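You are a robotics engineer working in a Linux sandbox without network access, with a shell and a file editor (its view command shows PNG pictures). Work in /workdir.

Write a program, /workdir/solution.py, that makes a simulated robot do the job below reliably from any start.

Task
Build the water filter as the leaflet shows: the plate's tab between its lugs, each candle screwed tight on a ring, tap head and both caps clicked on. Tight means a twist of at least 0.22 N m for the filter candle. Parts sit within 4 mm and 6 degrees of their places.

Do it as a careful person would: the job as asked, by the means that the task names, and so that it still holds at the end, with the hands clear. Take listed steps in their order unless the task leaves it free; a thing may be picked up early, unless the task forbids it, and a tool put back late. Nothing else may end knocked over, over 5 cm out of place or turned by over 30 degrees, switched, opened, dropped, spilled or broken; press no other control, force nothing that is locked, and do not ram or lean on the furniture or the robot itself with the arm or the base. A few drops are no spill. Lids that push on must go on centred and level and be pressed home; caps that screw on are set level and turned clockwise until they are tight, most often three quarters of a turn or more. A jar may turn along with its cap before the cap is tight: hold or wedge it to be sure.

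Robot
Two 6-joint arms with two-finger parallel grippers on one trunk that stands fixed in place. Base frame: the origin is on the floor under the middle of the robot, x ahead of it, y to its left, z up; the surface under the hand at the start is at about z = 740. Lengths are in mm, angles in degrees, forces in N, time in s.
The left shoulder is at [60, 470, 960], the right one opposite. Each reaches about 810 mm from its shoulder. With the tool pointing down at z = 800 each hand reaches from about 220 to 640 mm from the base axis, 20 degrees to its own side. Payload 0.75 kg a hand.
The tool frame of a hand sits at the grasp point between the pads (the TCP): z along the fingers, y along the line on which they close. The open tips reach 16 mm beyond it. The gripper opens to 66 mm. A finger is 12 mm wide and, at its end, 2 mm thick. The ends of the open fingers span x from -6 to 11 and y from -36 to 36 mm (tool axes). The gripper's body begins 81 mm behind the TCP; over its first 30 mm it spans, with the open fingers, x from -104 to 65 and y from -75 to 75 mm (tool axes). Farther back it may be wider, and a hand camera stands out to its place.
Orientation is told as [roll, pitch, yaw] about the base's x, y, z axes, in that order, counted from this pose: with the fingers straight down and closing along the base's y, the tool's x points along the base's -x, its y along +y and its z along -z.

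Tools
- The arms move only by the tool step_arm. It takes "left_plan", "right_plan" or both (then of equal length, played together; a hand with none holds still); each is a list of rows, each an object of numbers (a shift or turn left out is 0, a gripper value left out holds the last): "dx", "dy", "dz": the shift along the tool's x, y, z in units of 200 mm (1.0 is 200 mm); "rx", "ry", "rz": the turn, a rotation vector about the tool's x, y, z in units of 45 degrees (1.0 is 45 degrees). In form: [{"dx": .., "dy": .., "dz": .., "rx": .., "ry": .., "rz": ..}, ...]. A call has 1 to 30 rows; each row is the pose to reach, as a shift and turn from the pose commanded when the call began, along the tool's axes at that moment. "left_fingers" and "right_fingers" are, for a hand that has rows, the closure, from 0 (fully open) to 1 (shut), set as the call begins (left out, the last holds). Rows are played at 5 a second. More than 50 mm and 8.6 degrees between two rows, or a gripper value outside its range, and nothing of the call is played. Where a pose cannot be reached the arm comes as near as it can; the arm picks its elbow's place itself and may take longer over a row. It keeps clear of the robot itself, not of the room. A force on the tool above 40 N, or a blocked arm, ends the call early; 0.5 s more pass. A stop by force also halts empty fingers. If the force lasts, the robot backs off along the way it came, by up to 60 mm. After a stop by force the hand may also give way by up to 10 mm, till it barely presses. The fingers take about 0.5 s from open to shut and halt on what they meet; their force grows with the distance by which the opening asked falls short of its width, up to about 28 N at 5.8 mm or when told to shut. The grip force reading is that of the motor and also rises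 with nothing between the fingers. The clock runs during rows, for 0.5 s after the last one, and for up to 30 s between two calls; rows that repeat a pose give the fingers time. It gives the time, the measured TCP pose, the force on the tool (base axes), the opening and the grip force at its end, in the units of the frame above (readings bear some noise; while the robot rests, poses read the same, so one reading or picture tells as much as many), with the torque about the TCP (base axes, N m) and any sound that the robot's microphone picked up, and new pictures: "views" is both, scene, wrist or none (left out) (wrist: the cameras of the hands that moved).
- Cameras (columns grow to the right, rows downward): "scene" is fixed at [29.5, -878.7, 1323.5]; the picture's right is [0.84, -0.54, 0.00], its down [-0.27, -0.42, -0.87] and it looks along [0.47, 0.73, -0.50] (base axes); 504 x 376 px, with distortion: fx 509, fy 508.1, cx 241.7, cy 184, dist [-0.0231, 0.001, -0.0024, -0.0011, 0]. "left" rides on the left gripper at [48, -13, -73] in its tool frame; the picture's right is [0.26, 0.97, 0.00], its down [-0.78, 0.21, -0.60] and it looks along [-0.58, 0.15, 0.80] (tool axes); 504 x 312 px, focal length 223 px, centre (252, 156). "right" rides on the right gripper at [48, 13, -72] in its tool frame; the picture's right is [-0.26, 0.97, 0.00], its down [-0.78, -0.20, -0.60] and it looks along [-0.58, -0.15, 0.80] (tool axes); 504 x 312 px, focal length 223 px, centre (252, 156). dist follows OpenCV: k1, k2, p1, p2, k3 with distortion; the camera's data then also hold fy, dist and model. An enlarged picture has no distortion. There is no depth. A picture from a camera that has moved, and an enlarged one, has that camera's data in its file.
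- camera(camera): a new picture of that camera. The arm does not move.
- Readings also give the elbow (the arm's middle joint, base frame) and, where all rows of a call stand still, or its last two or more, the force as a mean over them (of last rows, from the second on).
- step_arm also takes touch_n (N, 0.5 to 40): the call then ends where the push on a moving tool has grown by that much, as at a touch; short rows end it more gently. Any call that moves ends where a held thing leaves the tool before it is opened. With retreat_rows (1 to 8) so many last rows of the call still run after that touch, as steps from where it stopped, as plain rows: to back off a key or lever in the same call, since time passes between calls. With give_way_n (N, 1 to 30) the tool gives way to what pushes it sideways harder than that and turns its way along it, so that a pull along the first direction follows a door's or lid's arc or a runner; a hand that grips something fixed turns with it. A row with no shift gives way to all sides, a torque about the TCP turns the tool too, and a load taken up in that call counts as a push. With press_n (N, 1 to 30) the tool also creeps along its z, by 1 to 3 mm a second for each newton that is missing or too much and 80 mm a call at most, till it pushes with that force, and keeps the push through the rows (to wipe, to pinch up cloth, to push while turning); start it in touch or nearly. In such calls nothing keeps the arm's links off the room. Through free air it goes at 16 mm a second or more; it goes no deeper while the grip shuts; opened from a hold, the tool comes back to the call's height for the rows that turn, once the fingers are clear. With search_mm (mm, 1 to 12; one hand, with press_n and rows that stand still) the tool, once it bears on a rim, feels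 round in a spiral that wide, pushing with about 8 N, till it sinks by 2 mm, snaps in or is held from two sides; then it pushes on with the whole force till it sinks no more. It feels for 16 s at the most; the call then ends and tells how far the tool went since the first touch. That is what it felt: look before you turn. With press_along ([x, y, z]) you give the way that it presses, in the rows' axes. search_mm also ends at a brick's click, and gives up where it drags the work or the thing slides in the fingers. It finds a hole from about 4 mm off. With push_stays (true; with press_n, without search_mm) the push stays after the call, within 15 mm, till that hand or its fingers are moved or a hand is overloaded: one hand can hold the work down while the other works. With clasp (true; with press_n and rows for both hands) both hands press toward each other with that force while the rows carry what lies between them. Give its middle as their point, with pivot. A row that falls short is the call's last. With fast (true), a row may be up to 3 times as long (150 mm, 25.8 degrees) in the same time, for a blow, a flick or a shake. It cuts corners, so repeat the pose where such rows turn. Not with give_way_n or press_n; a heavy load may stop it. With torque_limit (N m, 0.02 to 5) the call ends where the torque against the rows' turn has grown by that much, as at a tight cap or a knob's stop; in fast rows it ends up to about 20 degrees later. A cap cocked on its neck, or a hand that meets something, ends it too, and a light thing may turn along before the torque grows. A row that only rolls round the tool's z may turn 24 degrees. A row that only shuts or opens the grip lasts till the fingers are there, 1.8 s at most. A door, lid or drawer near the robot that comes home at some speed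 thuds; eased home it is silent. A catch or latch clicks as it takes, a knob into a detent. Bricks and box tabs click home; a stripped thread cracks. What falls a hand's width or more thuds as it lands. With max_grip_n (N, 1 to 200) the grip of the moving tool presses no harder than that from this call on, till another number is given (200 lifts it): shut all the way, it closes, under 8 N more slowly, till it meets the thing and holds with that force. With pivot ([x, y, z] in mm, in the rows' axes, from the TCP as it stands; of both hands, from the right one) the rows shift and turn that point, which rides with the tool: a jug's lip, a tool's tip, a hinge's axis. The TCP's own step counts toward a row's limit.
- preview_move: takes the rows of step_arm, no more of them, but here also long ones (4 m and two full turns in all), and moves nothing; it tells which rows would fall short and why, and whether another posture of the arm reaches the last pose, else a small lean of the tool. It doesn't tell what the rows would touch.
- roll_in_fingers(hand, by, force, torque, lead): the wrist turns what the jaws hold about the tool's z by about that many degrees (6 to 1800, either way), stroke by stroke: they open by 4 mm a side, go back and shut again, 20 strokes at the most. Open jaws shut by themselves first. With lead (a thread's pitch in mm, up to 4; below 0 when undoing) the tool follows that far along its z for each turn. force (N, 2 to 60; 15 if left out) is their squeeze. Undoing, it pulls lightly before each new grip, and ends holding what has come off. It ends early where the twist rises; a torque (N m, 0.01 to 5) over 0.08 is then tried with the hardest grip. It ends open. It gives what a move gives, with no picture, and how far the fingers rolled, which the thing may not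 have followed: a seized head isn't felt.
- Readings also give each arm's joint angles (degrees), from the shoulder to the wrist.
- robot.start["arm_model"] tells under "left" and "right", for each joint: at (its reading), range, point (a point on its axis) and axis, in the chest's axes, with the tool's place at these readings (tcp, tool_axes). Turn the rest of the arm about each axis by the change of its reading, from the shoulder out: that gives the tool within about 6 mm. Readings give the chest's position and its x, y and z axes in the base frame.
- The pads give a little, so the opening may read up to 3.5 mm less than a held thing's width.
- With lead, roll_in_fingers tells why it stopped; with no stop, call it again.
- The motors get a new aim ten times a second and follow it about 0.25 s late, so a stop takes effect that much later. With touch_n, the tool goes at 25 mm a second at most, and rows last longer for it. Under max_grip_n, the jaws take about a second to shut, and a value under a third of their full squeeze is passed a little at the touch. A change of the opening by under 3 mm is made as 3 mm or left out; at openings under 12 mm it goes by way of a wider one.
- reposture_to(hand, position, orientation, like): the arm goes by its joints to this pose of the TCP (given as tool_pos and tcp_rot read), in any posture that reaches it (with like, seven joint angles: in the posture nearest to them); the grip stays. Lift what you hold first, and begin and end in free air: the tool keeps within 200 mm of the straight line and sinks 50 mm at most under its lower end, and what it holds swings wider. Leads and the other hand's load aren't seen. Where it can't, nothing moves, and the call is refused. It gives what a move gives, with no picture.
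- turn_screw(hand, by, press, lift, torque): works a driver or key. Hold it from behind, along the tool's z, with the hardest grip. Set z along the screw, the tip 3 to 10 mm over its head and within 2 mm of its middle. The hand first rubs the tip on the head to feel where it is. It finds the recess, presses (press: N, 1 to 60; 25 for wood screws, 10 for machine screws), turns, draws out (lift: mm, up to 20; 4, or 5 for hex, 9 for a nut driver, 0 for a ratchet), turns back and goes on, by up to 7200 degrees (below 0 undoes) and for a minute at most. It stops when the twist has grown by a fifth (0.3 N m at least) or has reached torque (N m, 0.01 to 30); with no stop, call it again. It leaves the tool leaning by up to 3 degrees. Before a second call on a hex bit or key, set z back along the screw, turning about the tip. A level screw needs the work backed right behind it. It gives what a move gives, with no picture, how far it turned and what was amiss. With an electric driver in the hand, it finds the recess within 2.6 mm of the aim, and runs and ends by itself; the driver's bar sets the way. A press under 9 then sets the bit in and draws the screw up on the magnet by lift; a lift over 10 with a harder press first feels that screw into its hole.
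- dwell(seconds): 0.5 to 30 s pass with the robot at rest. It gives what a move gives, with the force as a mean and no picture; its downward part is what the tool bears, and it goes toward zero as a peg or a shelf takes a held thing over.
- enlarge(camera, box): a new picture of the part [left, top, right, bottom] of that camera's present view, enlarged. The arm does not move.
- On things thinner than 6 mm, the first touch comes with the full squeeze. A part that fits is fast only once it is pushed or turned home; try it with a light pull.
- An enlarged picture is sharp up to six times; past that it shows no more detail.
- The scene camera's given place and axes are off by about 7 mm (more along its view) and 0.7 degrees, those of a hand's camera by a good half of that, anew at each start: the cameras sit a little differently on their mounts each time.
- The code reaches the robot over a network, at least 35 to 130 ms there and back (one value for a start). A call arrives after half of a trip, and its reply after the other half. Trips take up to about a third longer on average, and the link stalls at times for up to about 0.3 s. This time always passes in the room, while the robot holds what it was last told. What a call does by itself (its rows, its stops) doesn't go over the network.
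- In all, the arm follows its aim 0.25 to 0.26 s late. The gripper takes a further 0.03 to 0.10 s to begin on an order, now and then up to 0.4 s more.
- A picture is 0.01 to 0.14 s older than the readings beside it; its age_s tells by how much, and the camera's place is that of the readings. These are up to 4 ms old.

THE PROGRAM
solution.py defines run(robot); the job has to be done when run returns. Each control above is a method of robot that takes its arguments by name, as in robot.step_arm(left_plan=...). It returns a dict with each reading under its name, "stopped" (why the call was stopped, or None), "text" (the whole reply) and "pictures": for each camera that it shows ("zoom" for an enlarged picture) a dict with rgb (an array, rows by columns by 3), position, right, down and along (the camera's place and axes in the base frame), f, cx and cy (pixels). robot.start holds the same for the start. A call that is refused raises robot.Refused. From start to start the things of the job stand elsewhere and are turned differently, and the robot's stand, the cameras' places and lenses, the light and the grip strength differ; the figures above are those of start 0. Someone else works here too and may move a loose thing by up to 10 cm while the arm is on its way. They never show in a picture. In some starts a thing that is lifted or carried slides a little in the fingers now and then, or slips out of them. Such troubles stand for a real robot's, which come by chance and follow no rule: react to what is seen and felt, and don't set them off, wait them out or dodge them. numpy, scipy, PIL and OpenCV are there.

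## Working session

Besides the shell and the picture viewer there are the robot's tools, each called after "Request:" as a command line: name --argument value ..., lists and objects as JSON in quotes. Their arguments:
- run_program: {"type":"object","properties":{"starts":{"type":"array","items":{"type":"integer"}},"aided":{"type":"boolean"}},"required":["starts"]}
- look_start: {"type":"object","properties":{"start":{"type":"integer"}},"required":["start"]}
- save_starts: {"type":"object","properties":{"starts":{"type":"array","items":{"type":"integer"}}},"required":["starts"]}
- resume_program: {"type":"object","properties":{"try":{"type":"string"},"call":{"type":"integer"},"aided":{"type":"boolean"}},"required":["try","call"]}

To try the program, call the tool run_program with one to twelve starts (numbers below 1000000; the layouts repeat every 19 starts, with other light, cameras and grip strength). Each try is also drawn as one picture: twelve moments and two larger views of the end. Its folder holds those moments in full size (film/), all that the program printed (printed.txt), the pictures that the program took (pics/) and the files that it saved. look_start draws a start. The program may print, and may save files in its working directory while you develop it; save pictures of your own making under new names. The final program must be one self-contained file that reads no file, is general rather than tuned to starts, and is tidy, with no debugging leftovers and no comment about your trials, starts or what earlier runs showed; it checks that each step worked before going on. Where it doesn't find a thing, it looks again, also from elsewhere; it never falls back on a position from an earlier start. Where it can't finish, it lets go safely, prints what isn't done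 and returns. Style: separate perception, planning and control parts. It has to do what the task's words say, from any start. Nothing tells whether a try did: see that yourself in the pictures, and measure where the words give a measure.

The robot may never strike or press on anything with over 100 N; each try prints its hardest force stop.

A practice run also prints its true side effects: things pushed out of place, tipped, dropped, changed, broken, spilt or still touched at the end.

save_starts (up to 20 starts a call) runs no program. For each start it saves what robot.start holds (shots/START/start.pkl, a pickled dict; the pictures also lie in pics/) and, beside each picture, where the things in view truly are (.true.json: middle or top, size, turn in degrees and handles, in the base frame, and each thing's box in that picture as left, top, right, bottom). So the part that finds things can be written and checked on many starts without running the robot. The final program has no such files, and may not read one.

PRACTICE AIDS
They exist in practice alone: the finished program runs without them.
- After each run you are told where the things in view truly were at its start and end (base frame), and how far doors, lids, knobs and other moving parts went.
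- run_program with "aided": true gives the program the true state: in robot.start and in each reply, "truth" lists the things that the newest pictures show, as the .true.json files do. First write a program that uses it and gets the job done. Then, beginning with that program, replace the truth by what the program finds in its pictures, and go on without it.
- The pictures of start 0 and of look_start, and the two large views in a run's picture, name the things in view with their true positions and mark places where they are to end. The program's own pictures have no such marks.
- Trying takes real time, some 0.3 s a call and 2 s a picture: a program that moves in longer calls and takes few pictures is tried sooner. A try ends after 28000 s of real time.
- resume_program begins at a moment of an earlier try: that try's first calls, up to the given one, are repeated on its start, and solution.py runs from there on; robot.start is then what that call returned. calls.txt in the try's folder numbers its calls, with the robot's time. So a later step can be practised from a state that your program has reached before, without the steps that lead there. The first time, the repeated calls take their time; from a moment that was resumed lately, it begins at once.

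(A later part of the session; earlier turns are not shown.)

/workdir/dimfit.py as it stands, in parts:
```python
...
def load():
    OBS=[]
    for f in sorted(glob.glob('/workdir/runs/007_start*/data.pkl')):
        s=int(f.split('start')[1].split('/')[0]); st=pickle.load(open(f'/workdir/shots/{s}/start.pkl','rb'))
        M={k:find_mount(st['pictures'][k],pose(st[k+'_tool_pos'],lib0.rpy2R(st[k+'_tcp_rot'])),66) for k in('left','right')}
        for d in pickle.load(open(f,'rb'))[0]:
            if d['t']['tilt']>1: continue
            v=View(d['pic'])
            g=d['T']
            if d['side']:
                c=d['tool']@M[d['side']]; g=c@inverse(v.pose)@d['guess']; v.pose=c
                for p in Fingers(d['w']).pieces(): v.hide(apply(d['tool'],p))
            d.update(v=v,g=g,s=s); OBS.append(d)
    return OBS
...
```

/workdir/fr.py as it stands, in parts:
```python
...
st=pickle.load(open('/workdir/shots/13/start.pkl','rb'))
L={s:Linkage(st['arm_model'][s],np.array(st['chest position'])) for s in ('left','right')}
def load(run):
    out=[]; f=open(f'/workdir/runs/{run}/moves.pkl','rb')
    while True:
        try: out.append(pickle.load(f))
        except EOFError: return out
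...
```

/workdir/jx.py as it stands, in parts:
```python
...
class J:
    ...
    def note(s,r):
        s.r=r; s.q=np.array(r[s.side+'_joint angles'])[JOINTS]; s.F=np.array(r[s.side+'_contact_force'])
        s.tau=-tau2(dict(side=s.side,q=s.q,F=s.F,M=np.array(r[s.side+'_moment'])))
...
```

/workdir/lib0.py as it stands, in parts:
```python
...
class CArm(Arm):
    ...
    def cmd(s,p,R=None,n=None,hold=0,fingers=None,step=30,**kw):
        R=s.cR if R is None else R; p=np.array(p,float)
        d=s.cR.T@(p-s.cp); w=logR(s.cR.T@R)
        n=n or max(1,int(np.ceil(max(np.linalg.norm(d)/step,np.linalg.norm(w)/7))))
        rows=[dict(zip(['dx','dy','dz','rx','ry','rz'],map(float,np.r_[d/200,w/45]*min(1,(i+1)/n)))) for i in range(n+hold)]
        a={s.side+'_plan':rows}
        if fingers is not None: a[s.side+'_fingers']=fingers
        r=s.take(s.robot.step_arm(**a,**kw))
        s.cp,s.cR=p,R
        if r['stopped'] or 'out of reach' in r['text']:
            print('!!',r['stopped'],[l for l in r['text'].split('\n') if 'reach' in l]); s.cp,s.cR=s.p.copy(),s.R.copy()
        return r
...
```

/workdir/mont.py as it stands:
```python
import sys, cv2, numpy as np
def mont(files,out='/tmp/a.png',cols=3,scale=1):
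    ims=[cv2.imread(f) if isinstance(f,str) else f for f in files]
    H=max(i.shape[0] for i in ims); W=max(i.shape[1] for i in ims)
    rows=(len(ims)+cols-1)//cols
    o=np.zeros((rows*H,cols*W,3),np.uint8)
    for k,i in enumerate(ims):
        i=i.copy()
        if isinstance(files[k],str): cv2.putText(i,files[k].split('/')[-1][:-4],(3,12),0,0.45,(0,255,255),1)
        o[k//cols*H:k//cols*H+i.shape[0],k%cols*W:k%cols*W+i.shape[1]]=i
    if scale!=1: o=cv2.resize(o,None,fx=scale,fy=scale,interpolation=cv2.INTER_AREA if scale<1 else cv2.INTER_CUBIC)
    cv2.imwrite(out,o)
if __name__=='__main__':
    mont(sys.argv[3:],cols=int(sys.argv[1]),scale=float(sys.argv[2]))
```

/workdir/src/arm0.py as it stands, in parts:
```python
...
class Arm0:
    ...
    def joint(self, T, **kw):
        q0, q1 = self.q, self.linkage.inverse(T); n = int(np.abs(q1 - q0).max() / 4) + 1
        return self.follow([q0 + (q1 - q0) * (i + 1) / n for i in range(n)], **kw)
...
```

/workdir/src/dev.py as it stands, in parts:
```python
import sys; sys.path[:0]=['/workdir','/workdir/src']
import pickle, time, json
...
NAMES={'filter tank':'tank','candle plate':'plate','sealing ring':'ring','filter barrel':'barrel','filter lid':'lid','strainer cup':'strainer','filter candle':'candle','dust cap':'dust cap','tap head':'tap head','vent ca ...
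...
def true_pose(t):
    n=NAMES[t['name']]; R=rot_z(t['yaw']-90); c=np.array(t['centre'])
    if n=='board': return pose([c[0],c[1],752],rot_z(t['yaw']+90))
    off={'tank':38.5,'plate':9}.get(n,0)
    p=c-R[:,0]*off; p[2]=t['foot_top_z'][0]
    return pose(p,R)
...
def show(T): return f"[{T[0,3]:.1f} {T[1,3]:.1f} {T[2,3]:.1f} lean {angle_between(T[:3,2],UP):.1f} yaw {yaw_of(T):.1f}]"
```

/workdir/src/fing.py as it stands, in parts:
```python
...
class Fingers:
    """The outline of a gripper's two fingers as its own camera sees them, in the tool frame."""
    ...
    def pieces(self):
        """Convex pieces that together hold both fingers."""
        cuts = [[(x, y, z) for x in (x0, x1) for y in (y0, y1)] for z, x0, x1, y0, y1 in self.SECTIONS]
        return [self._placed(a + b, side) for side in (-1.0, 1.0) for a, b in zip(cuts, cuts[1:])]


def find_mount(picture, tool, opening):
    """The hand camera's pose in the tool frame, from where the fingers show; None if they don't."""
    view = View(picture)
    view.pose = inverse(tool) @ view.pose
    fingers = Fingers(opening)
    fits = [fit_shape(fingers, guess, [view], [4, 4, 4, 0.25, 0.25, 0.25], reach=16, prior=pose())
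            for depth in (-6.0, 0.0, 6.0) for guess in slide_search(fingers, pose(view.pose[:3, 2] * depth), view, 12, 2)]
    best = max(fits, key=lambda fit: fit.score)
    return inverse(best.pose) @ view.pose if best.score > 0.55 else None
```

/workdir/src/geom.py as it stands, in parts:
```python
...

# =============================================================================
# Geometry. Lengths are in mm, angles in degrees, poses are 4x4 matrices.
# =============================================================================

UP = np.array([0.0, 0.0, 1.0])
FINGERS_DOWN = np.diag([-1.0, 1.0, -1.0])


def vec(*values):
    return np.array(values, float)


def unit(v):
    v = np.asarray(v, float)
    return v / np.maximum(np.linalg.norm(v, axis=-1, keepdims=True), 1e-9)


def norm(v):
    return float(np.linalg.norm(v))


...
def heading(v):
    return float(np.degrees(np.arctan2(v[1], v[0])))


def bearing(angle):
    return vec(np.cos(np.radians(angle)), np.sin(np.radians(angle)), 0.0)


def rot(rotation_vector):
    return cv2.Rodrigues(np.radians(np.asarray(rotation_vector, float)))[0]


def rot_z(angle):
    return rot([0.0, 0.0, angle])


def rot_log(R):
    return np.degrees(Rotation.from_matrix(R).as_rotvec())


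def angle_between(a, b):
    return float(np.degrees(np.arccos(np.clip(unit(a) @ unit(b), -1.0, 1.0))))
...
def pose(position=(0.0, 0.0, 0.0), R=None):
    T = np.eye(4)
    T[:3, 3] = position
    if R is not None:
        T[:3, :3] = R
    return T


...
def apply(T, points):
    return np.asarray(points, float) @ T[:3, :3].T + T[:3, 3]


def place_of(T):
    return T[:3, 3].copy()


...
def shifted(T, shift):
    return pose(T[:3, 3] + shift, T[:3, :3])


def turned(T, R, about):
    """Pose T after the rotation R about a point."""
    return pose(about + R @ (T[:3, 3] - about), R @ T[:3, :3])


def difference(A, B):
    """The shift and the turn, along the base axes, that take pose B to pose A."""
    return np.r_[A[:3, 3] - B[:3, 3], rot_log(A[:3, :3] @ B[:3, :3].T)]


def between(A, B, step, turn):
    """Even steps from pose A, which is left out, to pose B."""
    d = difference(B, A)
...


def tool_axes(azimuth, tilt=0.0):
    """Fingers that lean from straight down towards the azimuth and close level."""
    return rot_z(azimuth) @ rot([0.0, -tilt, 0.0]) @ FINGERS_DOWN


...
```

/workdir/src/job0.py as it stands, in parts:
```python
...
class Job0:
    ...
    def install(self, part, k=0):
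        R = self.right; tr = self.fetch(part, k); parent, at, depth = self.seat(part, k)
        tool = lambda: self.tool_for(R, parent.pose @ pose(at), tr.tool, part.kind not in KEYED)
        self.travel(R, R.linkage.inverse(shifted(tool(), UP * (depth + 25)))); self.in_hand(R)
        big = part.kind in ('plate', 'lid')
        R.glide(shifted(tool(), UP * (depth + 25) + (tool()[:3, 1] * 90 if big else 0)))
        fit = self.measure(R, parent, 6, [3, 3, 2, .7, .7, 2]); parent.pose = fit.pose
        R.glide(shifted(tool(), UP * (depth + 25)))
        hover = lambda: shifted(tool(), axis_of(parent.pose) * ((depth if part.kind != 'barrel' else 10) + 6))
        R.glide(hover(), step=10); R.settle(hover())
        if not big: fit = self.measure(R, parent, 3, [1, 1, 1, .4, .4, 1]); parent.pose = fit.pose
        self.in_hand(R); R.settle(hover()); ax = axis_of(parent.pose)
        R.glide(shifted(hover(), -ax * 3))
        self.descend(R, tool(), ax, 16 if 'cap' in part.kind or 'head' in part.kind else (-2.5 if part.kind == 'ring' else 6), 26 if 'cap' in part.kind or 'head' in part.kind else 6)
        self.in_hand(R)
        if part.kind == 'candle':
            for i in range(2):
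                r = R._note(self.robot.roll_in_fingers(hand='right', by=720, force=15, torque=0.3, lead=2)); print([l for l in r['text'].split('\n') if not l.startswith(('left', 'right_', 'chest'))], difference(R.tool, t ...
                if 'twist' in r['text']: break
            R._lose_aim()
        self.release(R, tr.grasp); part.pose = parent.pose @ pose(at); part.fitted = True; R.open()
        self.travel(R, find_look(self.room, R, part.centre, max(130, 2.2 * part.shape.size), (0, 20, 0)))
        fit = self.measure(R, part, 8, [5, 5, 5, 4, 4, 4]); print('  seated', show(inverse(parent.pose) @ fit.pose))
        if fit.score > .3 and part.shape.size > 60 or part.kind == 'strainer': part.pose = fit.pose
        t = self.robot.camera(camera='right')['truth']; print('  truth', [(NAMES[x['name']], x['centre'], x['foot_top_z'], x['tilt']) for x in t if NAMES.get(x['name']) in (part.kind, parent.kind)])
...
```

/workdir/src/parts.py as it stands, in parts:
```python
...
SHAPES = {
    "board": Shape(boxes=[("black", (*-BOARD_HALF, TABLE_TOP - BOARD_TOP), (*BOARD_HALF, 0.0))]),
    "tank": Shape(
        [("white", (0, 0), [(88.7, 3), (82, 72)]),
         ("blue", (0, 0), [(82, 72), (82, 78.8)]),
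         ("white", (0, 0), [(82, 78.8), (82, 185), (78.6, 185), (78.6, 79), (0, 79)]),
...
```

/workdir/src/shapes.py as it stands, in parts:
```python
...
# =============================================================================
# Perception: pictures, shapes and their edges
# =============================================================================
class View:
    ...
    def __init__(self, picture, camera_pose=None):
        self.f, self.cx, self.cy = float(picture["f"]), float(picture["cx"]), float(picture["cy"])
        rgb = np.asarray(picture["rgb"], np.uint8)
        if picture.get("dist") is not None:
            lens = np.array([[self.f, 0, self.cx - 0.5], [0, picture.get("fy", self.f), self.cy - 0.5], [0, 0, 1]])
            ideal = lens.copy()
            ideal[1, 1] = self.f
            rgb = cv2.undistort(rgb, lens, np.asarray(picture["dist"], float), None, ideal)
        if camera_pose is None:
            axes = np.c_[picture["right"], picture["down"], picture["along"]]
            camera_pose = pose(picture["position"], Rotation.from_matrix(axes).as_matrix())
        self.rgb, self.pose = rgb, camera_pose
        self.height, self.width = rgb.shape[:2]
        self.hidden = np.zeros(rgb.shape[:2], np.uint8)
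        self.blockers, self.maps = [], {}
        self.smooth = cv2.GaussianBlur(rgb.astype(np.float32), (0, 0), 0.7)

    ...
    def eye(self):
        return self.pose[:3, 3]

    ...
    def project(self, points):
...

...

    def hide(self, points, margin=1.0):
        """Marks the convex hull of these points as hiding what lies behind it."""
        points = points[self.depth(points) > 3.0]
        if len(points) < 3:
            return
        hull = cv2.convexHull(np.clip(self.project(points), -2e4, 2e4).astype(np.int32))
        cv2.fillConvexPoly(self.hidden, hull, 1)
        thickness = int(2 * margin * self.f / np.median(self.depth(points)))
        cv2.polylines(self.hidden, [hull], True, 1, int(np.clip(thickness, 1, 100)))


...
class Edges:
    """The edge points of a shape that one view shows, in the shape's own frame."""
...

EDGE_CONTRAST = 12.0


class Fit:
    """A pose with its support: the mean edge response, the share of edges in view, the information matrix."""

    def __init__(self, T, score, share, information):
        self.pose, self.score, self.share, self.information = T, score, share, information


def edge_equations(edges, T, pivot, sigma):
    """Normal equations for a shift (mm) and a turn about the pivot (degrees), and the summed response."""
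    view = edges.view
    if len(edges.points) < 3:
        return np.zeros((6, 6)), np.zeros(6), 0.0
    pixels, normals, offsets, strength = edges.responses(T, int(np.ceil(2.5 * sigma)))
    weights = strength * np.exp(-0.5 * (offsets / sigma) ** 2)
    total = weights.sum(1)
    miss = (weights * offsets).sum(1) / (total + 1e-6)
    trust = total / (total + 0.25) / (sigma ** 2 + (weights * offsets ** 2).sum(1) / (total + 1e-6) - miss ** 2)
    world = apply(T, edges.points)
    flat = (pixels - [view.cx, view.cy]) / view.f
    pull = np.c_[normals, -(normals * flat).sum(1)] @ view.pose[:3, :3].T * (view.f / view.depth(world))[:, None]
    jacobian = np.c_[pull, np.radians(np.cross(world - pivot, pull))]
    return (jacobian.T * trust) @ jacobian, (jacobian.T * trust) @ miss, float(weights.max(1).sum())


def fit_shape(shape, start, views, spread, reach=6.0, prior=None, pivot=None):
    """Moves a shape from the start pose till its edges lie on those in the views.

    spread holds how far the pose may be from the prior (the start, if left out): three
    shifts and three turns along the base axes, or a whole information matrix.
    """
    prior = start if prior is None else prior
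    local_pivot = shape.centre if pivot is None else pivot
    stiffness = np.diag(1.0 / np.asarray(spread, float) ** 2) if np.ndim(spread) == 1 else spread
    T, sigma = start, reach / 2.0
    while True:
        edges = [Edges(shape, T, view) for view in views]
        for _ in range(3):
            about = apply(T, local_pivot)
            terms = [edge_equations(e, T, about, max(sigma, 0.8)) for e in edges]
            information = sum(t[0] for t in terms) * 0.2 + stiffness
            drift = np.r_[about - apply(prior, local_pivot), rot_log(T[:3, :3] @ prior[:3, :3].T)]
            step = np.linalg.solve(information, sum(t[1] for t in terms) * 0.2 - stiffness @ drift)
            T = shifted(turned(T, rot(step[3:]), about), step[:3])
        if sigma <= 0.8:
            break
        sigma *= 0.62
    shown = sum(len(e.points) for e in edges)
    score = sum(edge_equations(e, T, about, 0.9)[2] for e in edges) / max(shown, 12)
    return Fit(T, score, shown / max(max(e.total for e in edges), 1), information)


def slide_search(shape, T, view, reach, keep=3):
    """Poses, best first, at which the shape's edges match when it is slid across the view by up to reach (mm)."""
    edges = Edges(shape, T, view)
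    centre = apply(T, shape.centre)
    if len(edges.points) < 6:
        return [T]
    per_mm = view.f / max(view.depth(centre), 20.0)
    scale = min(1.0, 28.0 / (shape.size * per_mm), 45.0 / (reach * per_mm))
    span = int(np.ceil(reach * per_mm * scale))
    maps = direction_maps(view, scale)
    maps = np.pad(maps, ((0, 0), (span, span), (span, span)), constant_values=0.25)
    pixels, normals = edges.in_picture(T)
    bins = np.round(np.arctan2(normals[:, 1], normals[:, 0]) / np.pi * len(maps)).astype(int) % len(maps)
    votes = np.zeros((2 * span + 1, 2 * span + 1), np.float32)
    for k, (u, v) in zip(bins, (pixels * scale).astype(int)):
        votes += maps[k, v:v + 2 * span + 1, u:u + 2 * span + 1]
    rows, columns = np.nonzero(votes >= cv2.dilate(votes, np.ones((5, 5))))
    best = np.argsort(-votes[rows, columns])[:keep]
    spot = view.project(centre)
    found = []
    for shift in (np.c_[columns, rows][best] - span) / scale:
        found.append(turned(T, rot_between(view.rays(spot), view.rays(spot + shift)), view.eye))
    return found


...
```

View /tmp/a.png

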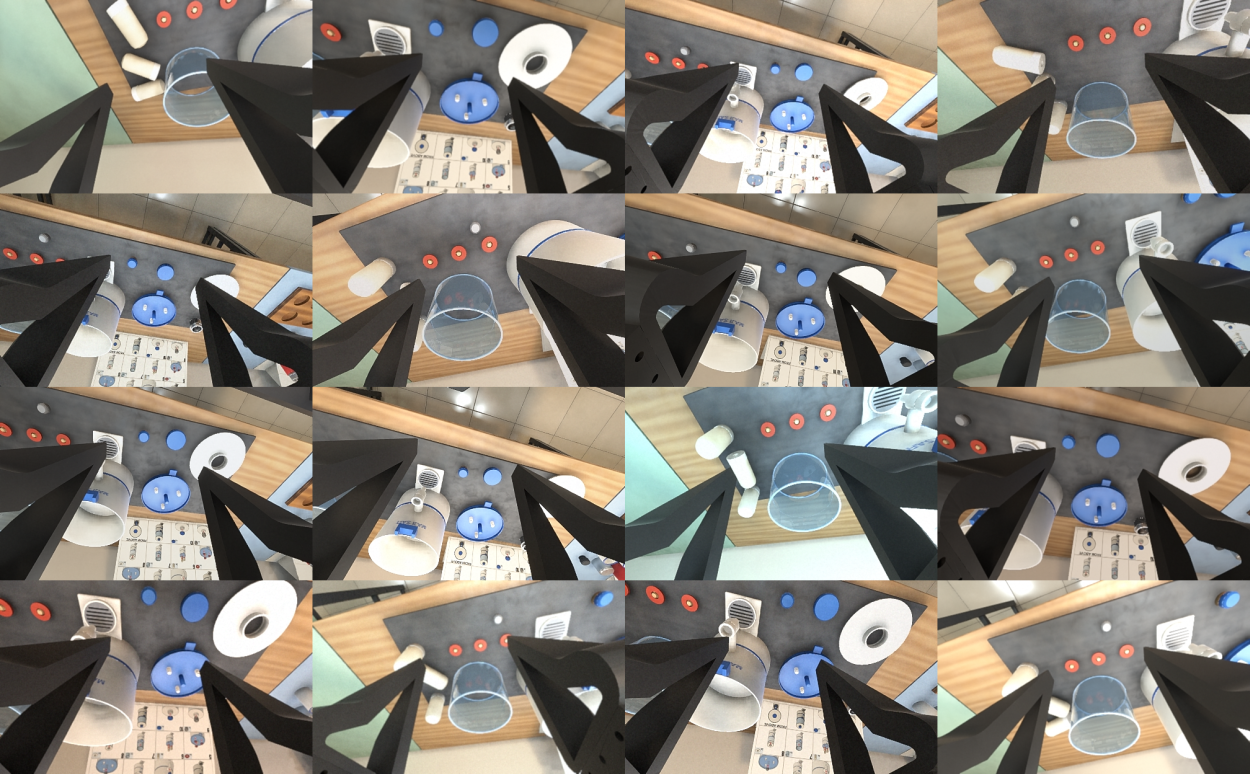

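```bash
mkdir -p /workdir/src2; cd /workdir/src2; cp ../src/{geom,shapes,parts,fing,harness,dev}.py .
python3 - <<'EOF'
s=open('geom.py').read()
s=s.replace('''def rot_z(angle):
    return rot([0.0, 0.0, angle])
''','''def rot_x(angle):
    return rot([angle, 0.0, 0.0])


def rot_y(angle):
    return rot([0.0, angle, 0.0])


def rot_z(angle):
    return rot([0.0, 0.0, angle])
''')
s=s.replace('''def difference(A, B):''','''def nudged(T, step, about):
    """Pose T after a shift and a turn about a point, both along the base axes."""
    return shifted(turned(T, rot(step[3:]), about), step[:3])


def carried(lever):
    """The matrix that carries a small shift and turn over to a point at the end of a lever."""
    M = np.eye(6)
    M[:3, 3:] = np.radians(np.cross(np.eye(3), lever).T)
    return M


def difference(A, B):''')
s=s.replace("rot_z(azimuth) @ rot([0.0, -tilt, 0.0]) @ FINGERS_DOWN","rot_z(azimuth) @ rot_y(-tilt) @ FINGERS_DOWN")
s=s.replace('''def rot_log(R):
    return np.degrees(Rotation.from_matrix(R).as_rotvec())''','''def rot_log(R):
    if np.trace(R) > 0.0:
        axis = vec(R[2, 1] - R[1, 2], R[0, 2] - R[2, 0], R[1, 0] - R[0, 1])
        return np.degrees(np.arctan2(norm(axis), np.trace(R) - 1.0)) * unit(axis)
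    return np.degrees(Rotation.from_matrix(R).as_rotvec())''')
s=s.replace('''def vec(*values):''','''class Setback(Exception):
    """A step went wrong in a way that a new look and a new try may mend."""


def vec(*values):''')
open('geom.py','w').write(s)

s=open('shapes.py').read()
old=s[s.index('class Fit:'):s.index('def edge_equations')]
s=s.replace(old,'''class Fit:
    """A fitted pose, the mean response along its edges and the share of them that is in view.

    For the calibration it also holds what the picture alone tells: the pose of the shape's
    middle in the camera's frame, and the information matrix of that pose along the base axes.
    """

    def __init__(self, T, score, share, seen, information):
        self.pose, self.score, self.share, self.seen, self.information = T, score, share, seen, information


''')
old=s[s.index('def fit_shape'):s.index('def slide_search')]
s=s.replace(old,'''def fit_shape(shape, start, view, spread, reach=6.0, prior=None, pivot=None):
    """Moves a shape from the start pose till its edges lie on those in the view.

    spread tells how far the pose may be from the prior (the start, if left out), as three shifts of
    the pivot and three turns about it along the base axes, or as a whole information matrix.
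    """
    prior = start if prior is None else prior
    pivot = shape.centre if pivot is None else pivot
    stiffness = np.diag(1.0 / np.asarray(spread, float) ** 2) if np.ndim(spread) == 1 else spread
    T, sigma = start, reach / 2.0
    while True:
        edges = Edges(shape, T, view)
        for _ in range(3):
            about = apply(T, pivot)
            information, pull, _ = edge_equations(edges, T, about, max(sigma, 0.8))
            drift = np.r_[about - apply(prior, pivot), rot_log(T[:3, :3] @ prior[:3, :3].T)]
            T = nudged(T, np.linalg.solve(information + stiffness, pull - stiffness @ drift), about)
        if sigma <= 0.8:
            break
        sigma *= 0.62
    middle = T @ pose(shape.centre)
    information, pull, response = edge_equations(edges, T, place_of(middle), 0.9)
    information += np.diag(1.0 / vec(50, 50, 50, 10, 10, 10) ** 2)
    seen = inverse(view.pose) @ nudged(middle, np.linalg.solve(information, pull), place_of(middle))
    return Fit(T, response / max(len(edges.points), 12), len(edges.points) / max(edges.total, 1), seen, information)


''')
s=s.replace("    return (jacobian.T * trust) @ jacobian, (jacobian.T * trust) @ miss, float(weights.max(1).sum())",
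"    weighted = jacobian.T * trust * EDGE_WORTH\n    return weighted @ jacobian, weighted @ miss, float(weights.max(1).sum())")
s=s.replace("\n\nEDGE_CONTRAST = 12.0\n\n","\n")
s=s.replace('''# =============================================================================


class View:''','''# =============================================================================

EDGE_CONTRAST = 12.0  # the step in grey levels that counts as half an edge
EDGE_WORTH = 0.2  # neighbouring edge points err together, so each counts for less than one


class View:''')
s=s.replace("self.blockers, self.maps = [], {}","self.blockers = []")
open('shapes.py','w').write(s)

s=open('fing.py').read()
s=s[:s.index('def find_mount')]+'''def sight_fingers(view, opening):
    """The fit of the fingers in a view whose pose is in the tool frame; None if they don't show."""
    fingers = Fingers(opening)
    fits = [fit_shape(fingers, guess, view, [4, 4, 4, 0.25, 0.25, 0.25], reach=16, prior=pose())
            for depth in (-6.0, 0.0, 6.0) for guess in slide_search(fingers, pose(view.pose[:3, 2] * depth), view, 12, 2)]
    best = max(fits, key=lambda fit: fit.score)
    return best if best.score > 0.5 else None
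'''
open('fing.py','w').write(s)
EOF
cat > kin.py <<'EOF'
from geom import *

TOOL_IN_WRIST = np.array([[0.0, 0.0, 1.0], [0.0, 1.0, 0.0], [-1.0, 0.0, 0.0]])
JOINTS = [0, 1, 3, 4, 5, 6]


class Linkage:
    """Forward and inverse kinematics of one arm, sized from the robot's arm model.

    The joints are waist, shoulder, elbow, forearm twist, wrist bend and wrist roll, as they are read.
    offsets and base tell how the true arm differs from its readings.
    """

    def __init__(self, model, chest):
        points = np.array(model["point"], float)
        self.mirror = float(np.sign(model["axis"][0][2]))
        self.shoulder = points[1] + chest
        self.limits = np.array(model["range"], float)[JOINTS]
        upper = points[3] - points[1]
        self.upper, self.fore = norm(upper), norm(points[5] - points[3])
        self.hand = norm(np.array(model["tcp"]) - points[5])
        ahead = upper @ bearing(self.mirror * model["at"][0])
        self.crook = np.degrees(np.arctan2(ahead, upper[2])) - model["at"][1]
        self.offsets, self.base = np.zeros(6), pose(self.shoulder)

    def chain(self, q):
        """The elbow, the wrist and the tool's pose at these joint angles."""
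        q = q + self.offsets
        waist = self.base[:3, :3] @ rot_z(self.mirror * q[0])
        elbow = self.base[:3, 3] + waist @ rot_y(q[1] + self.crook)[:, 2] * self.upper
        R = waist @ rot_y(q[1] + q[2] - 90.0)
        wrist = elbow + R[:, 0] * self.fore
        R = R @ rot_x(self.mirror * q[3]) @ rot_y(q[4]) @ rot_x(self.mirror * q[5])
        return elbow, wrist, pose(wrist + R[:, 0] * self.hand, R @ TOOL_IN_WRIST)

    def forward(self, q):
        return self.chain(q)[2]

    def jacobian(self, q):
        """The TCP's shift and the tool's turn for a degree of each joint."""
        T = self.forward(q)
        return np.array([difference(self.forward(q + step), T) for step in np.eye(6) * 0.01]).T / 0.01

    def inverse(self, T):
        """Joint angles with the elbow up and the wrist bent down; None if the arm is too short."""
        T = inverse(self.base) @ T
        to_wrist = T[:3, 3] - T[:3, 2] * self.hand
        span = norm(to_wrist)
        if not abs(self.upper - self.fore) + 1.0 < span < self.upper + self.fore:
            return None
        slant = np.degrees(np.arctan2(norm(to_wrist[:2]), to_wrist[2]))
        at_shoulder = np.degrees(np.arccos((self.upper ** 2 + span ** 2 - self.fore ** 2) / (2 * self.upper * span)))
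        at_wrist = np.degrees(np.arccos((self.fore ** 2 + span ** 2 - self.upper ** 2) / (2 * self.fore * span)))
        waist, lift = heading(to_wrist), slant - at_shoulder - self.crook
        W = (rot_z(waist) @ rot_y(slant + at_wrist - 90.0)).T @ T[:3, :3] @ TOOL_IN_WRIST.T
        twist, bend, roll = np.degrees([np.arctan2(W[1, 0], -W[2, 0]), np.arccos(np.clip(W[0, 0], -1, 1)),
                                        np.arctan2(W[0, 1], W[0, 2])])
        m = self.mirror
        return vec(m * waist, lift, slant + at_wrist - lift, m * twist, bend, m * roll) - self.offsets

    def levers(self, q):
        """How far (m) the elbow lies out from the shoulder, the wrist from the elbow and the TCP from the wrist."""
        elbow, wrist, tool = self.chain(q)
        return np.diff([self.shoulder, elbow, wrist, place_of(tool)], axis=0) @ bearing(self.mirror * q[0]) / 1000.0
EOF
cat > calib.py <<'EOF'
from fing import *

# =============================================================================
# Perception: calibrating the arms while measuring the parts
# =============================================================================

# An arm's errors: six joint offsets, the shift and the tilt of its base, the shift and the turn of its camera.
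ERROR_SPREAD = vec(1, 1, 1, 1.5, 2.5, 3.5, 6, 4, 3, 0.6, 0.6, 2.5, 2.5, 2.5, 0.3, 0.3, 0.3)
SHAPE_ERROR = vec(0.45, 0.45, 0.45, 0.15, 0.15, 0.15)
FINGER_ERROR = vec(0.4, 0.4, 0.4, 0.8, 0.8, 0.8)


def weight_of(fit, error):
    return np.linalg.inv(np.linalg.inv(fit.information) + np.diag(error ** 2))


class Stay:
    """A shape's stay at one place: the pose expected there, its sightings and the pose that fits them all."""

    def __init__(self, shape, T, spread):
        self.middle = pose(shape.centre)
        self.pose = self.expected = T
        self.spread, self.sightings = np.array(spread, float), []


class Calibration:
    """One least-squares problem for the errors of both arms and the poses of all that they have seen."""

    def __init__(self, arms):
        self.arms, self.stays = list(arms), []
        self.solve()

    def add(self, arm, stay, fit):
        if stay not in self.stays:
            self.stays.append(stay)
        stay.sightings.append((arm, arm.joints, arm.linkage.jacobian(arm.joints), fit.seen, weight_of(fit, SHAPE_ERROR)))
        self.solve()

    def _terms(self):
        """Each term of the problem: its unknowns, its Jacobian, its weight and its miss."""
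        count = len(ERROR_SPREAD)
        own = {arm: k * count + np.arange(count) for k, arm in enumerate(self.arms)}
        for arm in self.arms:
            yield own[arm], np.eye(count), np.diag(ERROR_SPREAD ** -2.0), arm.errors
            if arm.finger_fit is not None:
                seen = arm.mount @ arm.finger_fit.seen
                jacobian = carried(place_of(seen) - place_of(arm.mount))
                yield own[arm][-6:], jacobian, weight_of(arm.finger_fit, FINGER_ERROR), difference(seen, pose())
        for k, stay in enumerate(self.stays):
            unknowns = len(self.arms) * count + 6 * k + np.arange(6)
            middle = stay.pose @ stay.middle
            yield unknowns, np.eye(6), np.diag(stay.spread ** -2.0), difference(middle, stay.expected @ stay.middle)
            for arm, joints, by_joints, in_camera, weight in stay.sightings:
                tool = arm.linkage.forward(joints)
                seen = tool @ arm.mount @ in_camera
                levers = place_of(seen) - [place_of(tool), arm.linkage.shoulder, place_of(tool @ arm.mount)]
                jacobian = np.hstack([carried(levers[0]) @ by_joints, carried(levers[1])[:, :5],
                                      carried(levers[2]) @ np.kron(np.eye(2), tool[:3, :3]), -np.eye(6)])
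                miss = difference(seen, middle)
                yield np.r_[own[arm], unknowns], jacobian, weight / np.sqrt(1.0 + miss @ weight @ miss / 12.0), miss

    def solve(self, rounds=3):
        first = len(self.arms) * len(ERROR_SPREAD)
        for _ in range(rounds):
            information, pull = np.zeros((first + 6 * len(self.stays),) * 2), np.zeros(first + 6 * len(self.stays))
            for unknowns, jacobian, weight, miss in self._terms():
                information[np.ix_(unknowns, unknowns)] += jacobian.T @ weight @ jacobian
                pull[unknowns] -= jacobian.T @ weight @ miss
            step = np.linalg.solve(information, pull)
            for arm, change in zip(self.arms, step[:first].reshape(len(self.arms), -1)):
                arm.correct(arm.errors + change)
            for stay, change in zip(self.stays, step[first:].reshape(-1, 6)):
                stay.pose = nudged(stay.pose, change, place_of(stay.pose @ stay.middle))
EOF
cat > arm.py <<'EOF'
from kin import *
from calib import *

# =============================================================================
# Control: one arm
# =============================================================================

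FULL_OPENING = 66.0
JOINT_STIFFNESS = vec(2.0, 2.8, 5.0, 1.0, 1.0, 0.3)  # N m per degree

# How far (degrees) a command has to lead each joint against friction and the arm's weight, when the joint
# rises and when it falls: a share for each of the arm's three levers, and a constant.
LAGS = np.array([
    [[0, 0, 0, 0.2], [-1.77, -0.66, -0.66, 0.33], [-0.38, -2.34, 0, 0.63], [0, 0, 0, 0.15], [0, 0, -1.1, 0.3], [0, 0, 0, 0.2]],
    [[0, 0, 0, -0.15], [-5.25, -2.79, -2.95, -0.61], [-0.27, -3.76, 0, 0.07], [0, 0, 0, -0.13], [0, 0, -1.1, -0.25],
     [0, 0, 0, -0.15]]])


def angles_to_axes(angles):
    return Rotation.from_euler("xyz", angles, degrees=True).as_matrix() @ FINGERS_DOWN


def axes_to_angles(R):
    return Rotation.from_matrix(R @ FINGERS_DOWN).as_euler("xyz", degrees=True)


def row_for(step):
    return dict(zip(("dx", "dy", "dz", "rx", "ry", "rz"), np.r_[step[:3, 3] / 200.0, rot_log(step[:3, :3]) / 45.0].tolist()))


class Arm:
    """One arm with its gripper and camera. Its tool pose is the true one, as far as the calibration knows it."""

    def __init__(self, robot, side):
        self.robot, self.side = robot, side
        model, chest = robot.start["arm_model"][side], np.array(robot.start["chest position"])
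        self.as_read, self.linkage = Linkage(model, chest), Linkage(model, chest)
        self.held, self.in_hand, self.weight = None, None, 0.0
        self.trim, self.sounds = np.zeros((2, 6)), []
        self._note(robot.start)
        self._lose_aim()
        self.lens = View(robot.start["pictures"][side])
        self.given_mount = self.lens.pose = inverse(self.read) @ self.lens.pose
        self.finger_fit = sight_fingers(self.lens, self.opening)
        self.correct(np.zeros(len(ERROR_SPREAD)))

    def correct(self, errors):
        self.errors, self.linkage.offsets = errors, errors[:6]
        self.linkage.base = pose(self.linkage.shoulder + errors[6:9], rot([*errors[9:11], 0.0]))
        self.mount = nudged(self.given_mount, errors[11:], place_of(self.given_mount))

    @property
    def tool(self):
        return self.linkage.forward(self.joints)

    def _note(self, reply):
        self.joints = np.array(reply[self.side + "_joint angles"])[JOINTS]
        self._note_pose(pose(reply[self.side + "_tool_pos"], angles_to_axes(reply[self.side + "_tcp_rot"])))
        self.opening = reply[self.side + "_grip_width"]
        self.force = np.array(reply[self.side + "_contact_force"])
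        self.moment = np.array(reply[self.side + "_moment"])
        self.sounds += [line for line in reply.get("text", "").splitlines() if line.startswith("heard")]
        return reply

    def _note_pose(self, read):
        """Takes the joints from the pose as read, which has finer digits than they have."""
        solved = self.as_read.inverse(read)
        self.read = read
        if solved is not None and np.abs(solved - self.joints).max() < 20.0:
            self.joints = solved

    def _lose_aim(self):
        self.aim, self.aim_known = self.read, False

    def lags(self, q):
        """How far each joint's command has to lead the joint, when it rises and when it falls."""
        return LAGS @ np.r_[self.linkage.levers(q), 1.0] + self.trim + self.lead_for(q, UP * self.weight)

    def lead_for(self, q, force):
        """How far the joints' commands have to lead for the TCP to exert a force."""
        return np.degrees(self.linkage.jacobian(q)[:3].T @ force) / 1000.0 / JOINT_STIFFNESS if force.any() else 0.0

    def fix_aim(self):
        """Gives the arm an absolute command, so that the relative rows start from a known pose. Needs free air."""
        if not self.aim_known:
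            aim = self.as_read.forward(self.joints + self.lags(self.joints).mean(0))
            try:
                self._note(self.robot.reposture_to(hand=self.side, position=place_of(aim).tolist(),
                                                   orientation=axes_to_angles(aim[:3, :3]).tolist()))
                self.aim, self.aim_known = aim, True
            except self.robot.Refused:
                pass

    def play(self, commands, **options):
        """Plays joint commands as rows; returns why they were stopped, if they were."""
        poses = [self.aim]
        for command in commands:
            poses += between(poses[-1], self.as_read.forward(command), 48.0, 8.3)
        for first in range(1, len(poses), 30):
            rows = [row_for(inverse(self.aim) @ T) for T in poses[first:first + 30]]
            reply = self._note(self.robot.step_arm(**{self.side + "_plan": rows}, **options))
            self.aim = poses[first + len(rows) - 1]
            if reply["stopped"] or "reach" in reply["text"]:
                self._lose_aim()
                return reply["stopped"] or "out of reach"
        return None

    def follow(self, path, learn=False, **options):
        """Goes along a joint path, with each command led by what friction and weight will take from it."""
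        at, way, commands = self.joints, np.zeros(6), []
        for q in path:
            moving = np.abs(q - at) > 0.05
            way = np.where(moving, np.sign(q - at), way)
            rising, falling = self.lags(q)
            side = way.copy()
            if self.weight > 5.0:
                side[1:3] = np.where(way[1:3] == 0, 0.6 * way[2:0:-1], way[1:3])
            lead = (rising + falling + side * (rising - falling)) / 2
            if not commands and len(path) > 1:
                commands.append(at + lead)
            at = np.where(moving, q, at)
            commands.append(at + lead)
        stopped = self.play(commands, **options)
        if stopped:
            raise Setback(f"the {self.side} arm stopped: {stopped}")
        if learn:
            miss = np.clip(at - self.joints, -0.8, 0.8) * np.abs(way)
            self.trim += 0.3 * miss * np.where([way > 0, way < 0], 1.0, 0.5)

    def line(self, T, step=25.0):
        """The joint path of a straight line to a pose."""
        path = [self.linkage.inverse(X) for X in between(self.tool, T, step, 6.0)]
        if any(q is None for q in path):
            raise Setback(f"a pose is beyond the {self.side} arm's reach")
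        return path

    def glide(self, T, step=25.0, **options):
        self.follow(self.line(T, step), **options)

    def settle(self, T, within=0.6, tries=5):
        """Corrects the pose in free air till it is close enough; its height may be less exact."""
        for _ in range(tries):
            miss = difference(T, self.tool)
            if norm(miss[:3] * [1.0, 1.0, 0.4]) < within and norm(miss[3:]) < within:
                break
            self.glide(T, learn=True)

    def _work_fingers(self, closure, force):
        still = {self.side + "_plan": [{"dx": 0.0}] * 2, self.side + "_fingers": float(closure)}
        if self._note(self.robot.step_arm(**still, max_grip_n=force))["stopped"]:
            self._lose_aim()

    def open(self, width=FULL_OPENING):
        self._work_fingers(1.0 - min(width, FULL_OPENING) / FULL_OPENING, 200)

    def shut(self, force=200):
        self._work_fingers(1.0, force)

    def photograph(self, points=None, margin=0.0):
        """A view from the hand's camera with the fingers masked, enlarged to some points and a margin round them."""
        self.lens.pose = self.tool @ self.mount
        box = None if points is None else self.lens.box_round(points, margin)
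        if box is None:
            view = View(self.robot.camera(camera=self.side)["pictures"][self.side])
        else:
            view = View(self.robot.enlarge(camera=self.side, box=box.tolist())["pictures"]["zoom"])
        self._note_pose(view.pose @ inverse(self.given_mount))
        view.pose = self.tool @ self.mount
        for piece in Fingers(self.opening).pieces():
            view.hide(apply(self.tool, piece), 0.8)
        return view
EOF
python3 - <<'EOF'
s=open('shapes.py').read()
s=s.replace('''    def hide(self, points''','''    def box_round(self, points, margin):
        """The box of the view's own proportions that holds the points; None if that is about the whole view."""
        size = vec(self.width, self.height)
        pixels = np.clip(self.project(points), 0.0, size)
        border = margin * self.f / max(float(np.median(self.depth(points))), 30.0)
        low, high = pixels.min(0) - border, pixels.max(0) + border
        share = max(((high - low) / size).max(), 1.0 / 6.0)
        if share > 0.9:
            return None
        corner = np.clip((low + high - size * share) / 2, 0.0, size * (1.0 - share))
        return np.r_[corner, corner + size * share]

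    def hide(self, points''')
open('shapes.py','w').write(s)
EOF
sed -i "s#/workdir/src'#/workdir/src2'#" dev.py
cd /workdir; python3 - <<'EOF'
import sys; sys.path[:0]=['/workdir/src2']
from arm import *; from dev import *
np.set_printoptions(precision=2)
class R: pass
for s in (13,5,14):
    D=pickle.load(open(f'runs/026_start{s}/data.pkl','rb')); r=R(); r.start=D['start']; arm=Arm(r,'right'); cal=Calibration([arm]); stays={}; t0=time.time()
    print(arm.errors[-6:])
    tr={(t['name'],i):t for i,t in enumerate(r.start['truth']) if t['name'] in NAMES and t['tilt']==0}
    for k,t in tr.items():
        n=NAMES[t['name']]; stays[k]=Stay(SHAPES[n],true_pose(t),[30,30,.5,.15,.15,10])
    for i,d in enumerate(D['data']):
        arm.joints=d['q']; v=View(d['pic']); v.pose=arm.tool@arm.mount
        for piece in Fingers(66).pieces(): v.hide(apply(arm.tool,piece),.8)
        errs=[]
        for k,st in stays.items():
            n=NAMES[k[0]]; sh=SHAPES[n]
            if n not in (('tank',) if i<4 else ('tank','board','candle','ring','vent cap')): continue
            v.pose=arm.tool@arm.mount
            v.blockers=[(SHAPES[NAMES[kk[0]]],x.pose) for kk,x in stays.items() if x is not st and 'board' not in kk[0]]
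            e=Edges(sh,st.pose,v)
            if len(e.points)<.4*e.total: continue
            f=max([fit_shape(sh,T,v,[30,30,30,5,5,8] if i<8 else [5,5,3,1,1,2],prior=st.pose) for T in slide_search(sh,st.pose,v,40 if i<8 else 6)],key=lambda f:f.score)
            if f.score>.4:
                errs.append(norm(difference(f.pose,st.pose)[:3])); cal.add(arm,st,f)
        if i in (3,4,5,8,12,20): print(i,arm.errors,np.round(errs,1))
        if i==20: break
    print([ (NAMES[k[0]],difference(st.pose,true_pose(tr[k]))[[0,1,2,5]].round(1).tolist()) for k,st in stays.items() if st.sightings],time.time()-t0)
EOF
```

```text
[ 3.38  1.13 -2.74 -0.    0.03 -0.01]
3 [-0.02  0.18  0.38 -0.09 -2.02  0.6  -0.18 -0.01  0.1  -0.1  -0.42  3.52  1.23 -2.79  0.04  0.   -0.01] [10.]
4 [ 0.29  0.57  0.67  0.02 -2.27  1.09 -0.78  0.89  0.13  0.34 -0.74  3.44  1.35 -2.68  0.19 -0.07 -0.01] [ 5.  58.3 12.5 12.9  6.6  9.2  8.6]
5 [-0.63  0.37  0.35  0.13 -2.09  0.78 -1.47 -0.48 -0.14  0.02 -0.41  3.67  1.18 -2.73  0.15 -0.24 -0.02] [ 4.6 64.  61.9 12.5  2.4]
8 [-0.45  0.43  0.41  0.12 -2.09  1.06 -1.51 -0.67  0.41 -0.07 -0.6   3.63  0.89 -2.93 -0.   -0.16 -0.02] [0.8 1.2 1.7 0.9 1.2 1.6]
12 [-0.55  0.53  0.37  0.12 -2.09  0.99 -1.58 -0.63  0.73  0.01 -0.56  3.66  0.97 -2.84  0.03 -0.17 -0.02] [1.]
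20 [-0.4   0.51  0.39  0.13 -2.12  1.02 -1.56 -0.78  0.83 -0.03 -0.66  3.43  0.9  -2.15  0.03 -0.15 -0.01] [1.4 2. ]
[('tank', [5.8, -4.2, -0.1, -0.5]), ('ring', [6.1, -3.1, -0.2, -0.2]), ('ring', [7.2, 67.0, -0.1, -0.1]), ('ring', [4.6, -2.8, 0.2, -0.1]), ('candle', [2.9, -3.7, 0.1, -1.0]), ('candle', [3.5, -3.6, 0.2, -0.5]), ('candle', [3.8, -2.5, 0.1, -0.3]), ('vent cap', [5.0, -3.0, -0.3, 0.1])] 10.60607099533081
[ 0.74 -2.54 -2.49  0.01  0.04  0.09]
3 [-0.15  0.01  0.02  1.61  2.36 -5.97  0.47 -0.13 -0.71  0.05 -0.33  0.72 -2.38 -2.59  0.12  0.14  0.06] [16.5]
4 [-0.36 -0.1   0.37  1.03  2.48 -5.71  2.3  -0.32 -2.08  0.51 -0.04  0.51 -2.5  -3.08 -0.01  0.55  0.06] [11.9 19.7 18.3 17.1 11.5 10.1  5.7  9.5  8.3]
5 [-0.2   0.66 -0.34  1.1   2.83 -5.22  2.5  -0.5  -1.2   0.43 -0.49  0.16 -2.55 -3.11 -0.42  0.7   0.06] [4.3 7.6 9.3 7.1 1.9 0.7]
8 [-0.19  0.56 -0.28  1.16  2.8  -5.13  2.41 -0.47 -0.83  0.3  -0.51  0.   -2.8  -3.09 -0.43  0.75  0.06] [0.5 1.1 1.2 0.7 2.1 0.8 0.6]
12 [-0.19  0.53 -0.19  1.18  2.76 -5.16  2.49 -0.5  -0.68  0.32 -0.52 -0.1  -2.82 -2.88 -0.44  0.74  0.06] [1.6 0.9 0.9 1.  1.7 3.  2.  0.7]
20 [-0.17  0.54 -0.24  1.16  2.78 -5.14  2.49 -0.51 -0.99  0.34 -0.51 -0.11 -2.8  -2.93 -0.43  0.74  0.06] [1.6 1.  1.4 1.9 0.8 1.4]
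[('tank', [-7.7, 3.8, -0.1, 0.3]), ('ring', [-6.4, 3.8, -0.0, -0.2]), ('ring', [-7.0, 3.5, -0.0, -0.3]), ('ring', [-6.5, 3.3, 0.0, -0.2]), ('candle', [-6.7, 3.7, 0.1, -0.5]), ('candle', [-6.8, 2.9, 0.3, -1.2]), ('candle', [-6.7, 2.8, 0.1, -0.8]), ('vent cap', [-7.7, 2.5, -0.3, -0.3]), ('board', [-6.8, 2.6, -0.0, 0.4])] 12.101893663406372
[-0.87  2.14  3.59 -0.04  0.05 -0.04]
3 [ 0.01  0.09 -0.33  0.47  0.95  1.31  0.11 -0.02 -0.28  0.26 -0.02 -0.89  2.42  3.56  0.13  0.08 -0.03] [11.6]
4 [-0.03 -0.13  0.13  0.32  0.87  1.27  0.71 -0.05 -2.02  0.64  0.08 -0.98  2.51  3.59  0.22  0.14 -0.03] [ 4.3  8.   7.9  5.5 12.6 12.9  8.1]
5 [-0.06 -0.44 -0.13  0.37  1.06  1.19  0.7  -0.05 -1.92  0.21  0.34 -0.97  2.41  3.33  0.16  0.08 -0.05] [ 3.9 10.7 11.1 10.1  2.9  2.9]
8 [-0.3  -0.55 -0.12  0.38  1.06  1.12  0.47  0.18 -2.08  0.13  0.38 -1.09  2.16  3.42  0.12  0.11 -0.04] [0.8 1.  1.  0.9 1.1 6.4 0.3]
12 [-0.33 -0.46 -0.13  0.39  1.04  1.01  0.44  0.18 -1.37  0.16  0.43 -1.17  2.16  3.44  0.16  0.11 -0.05] [1.1]
20 [-0.25 -0.41 -0.15  0.39  1.03  1.    0.44  0.09 -1.52  0.14  0.35 -1.38  2.11  3.7   0.18  0.12 -0.06] [1.1 2.2]
[('tank', [-1.1, -0.8, -0.3, -0.8]), ('ring', [0.1, 0.0, 0.1, 0.1]), ('ring', [-0.7, -0.2, 0.2, 0.1]), ('ring', [-1.3, -0.3, 0.1, 0.1]), ('candle', [-2.8, -1.2, -0.0, -0.6]), ('candle', [-2.3, -0.9, 0.2, 0.4]), ('candle', [-2.0, -0.5, 0.0, -0.8]), ('vent cap', [-1.0, -1.1, -0.4, 0.0])] 11.479074478149414
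```

```bash
cd /workdir; python3 - <<'EOF'
import sys; sys.path[:0]=['/workdir/src2']
from arm import *; from dev import *
D=pickle.load(open(f'runs/026_start5/data.pkl','rb')); L=Linkage(D['start']['arm_model']['right'],np.array(D['start']['chest position']))
last=None
for i,d in enumerate(D['data']):
    b=[t['centre'] for t in d['truth'] if 'barrel' in t['name']]
    if i<4 or (b and b!=last): print(i,L.forward(d['q'])[:3,3],b)
    if b: last=b
print(D['start']['truth'][5])
EOF
cd runs/024_start13; python3 ../../mont.py 4 0.62 m026tap.png m028tap.png m033tap.png m034tap.png m046vent.png m047vent.png m053vent.png m055ring.png $(ls m*cand*.png | sed -n '7,10p') $(ls m*dust*.png | tail -4| head -2) $(ls m*stra*.png | head -2)
```

```text
0 [340.9 -79.2 904.9] [[571.0, -238.0, 819.0]]
1 [341.2 -77.5 904.6] [[571.0, -238.0, 819.0]]
2 [340.1 -79.6 905.8] [[571.0, -238.0, 819.0]]
3 [388.1 -62.4 970.4] [[571.0, -238.0, 819.0]]
14 [ 400.5 -106.7  898.3] [[579.0, -199.0, 819.0]]
{'name': 'filter barrel', 'centre': [571.0, -238.0, 819.0], 'size': [164.0, 164.0, 135.0], 'yaw': -90.0, 'tilt': 0, 'foot_top_z': [752.0, 887.0]}
```

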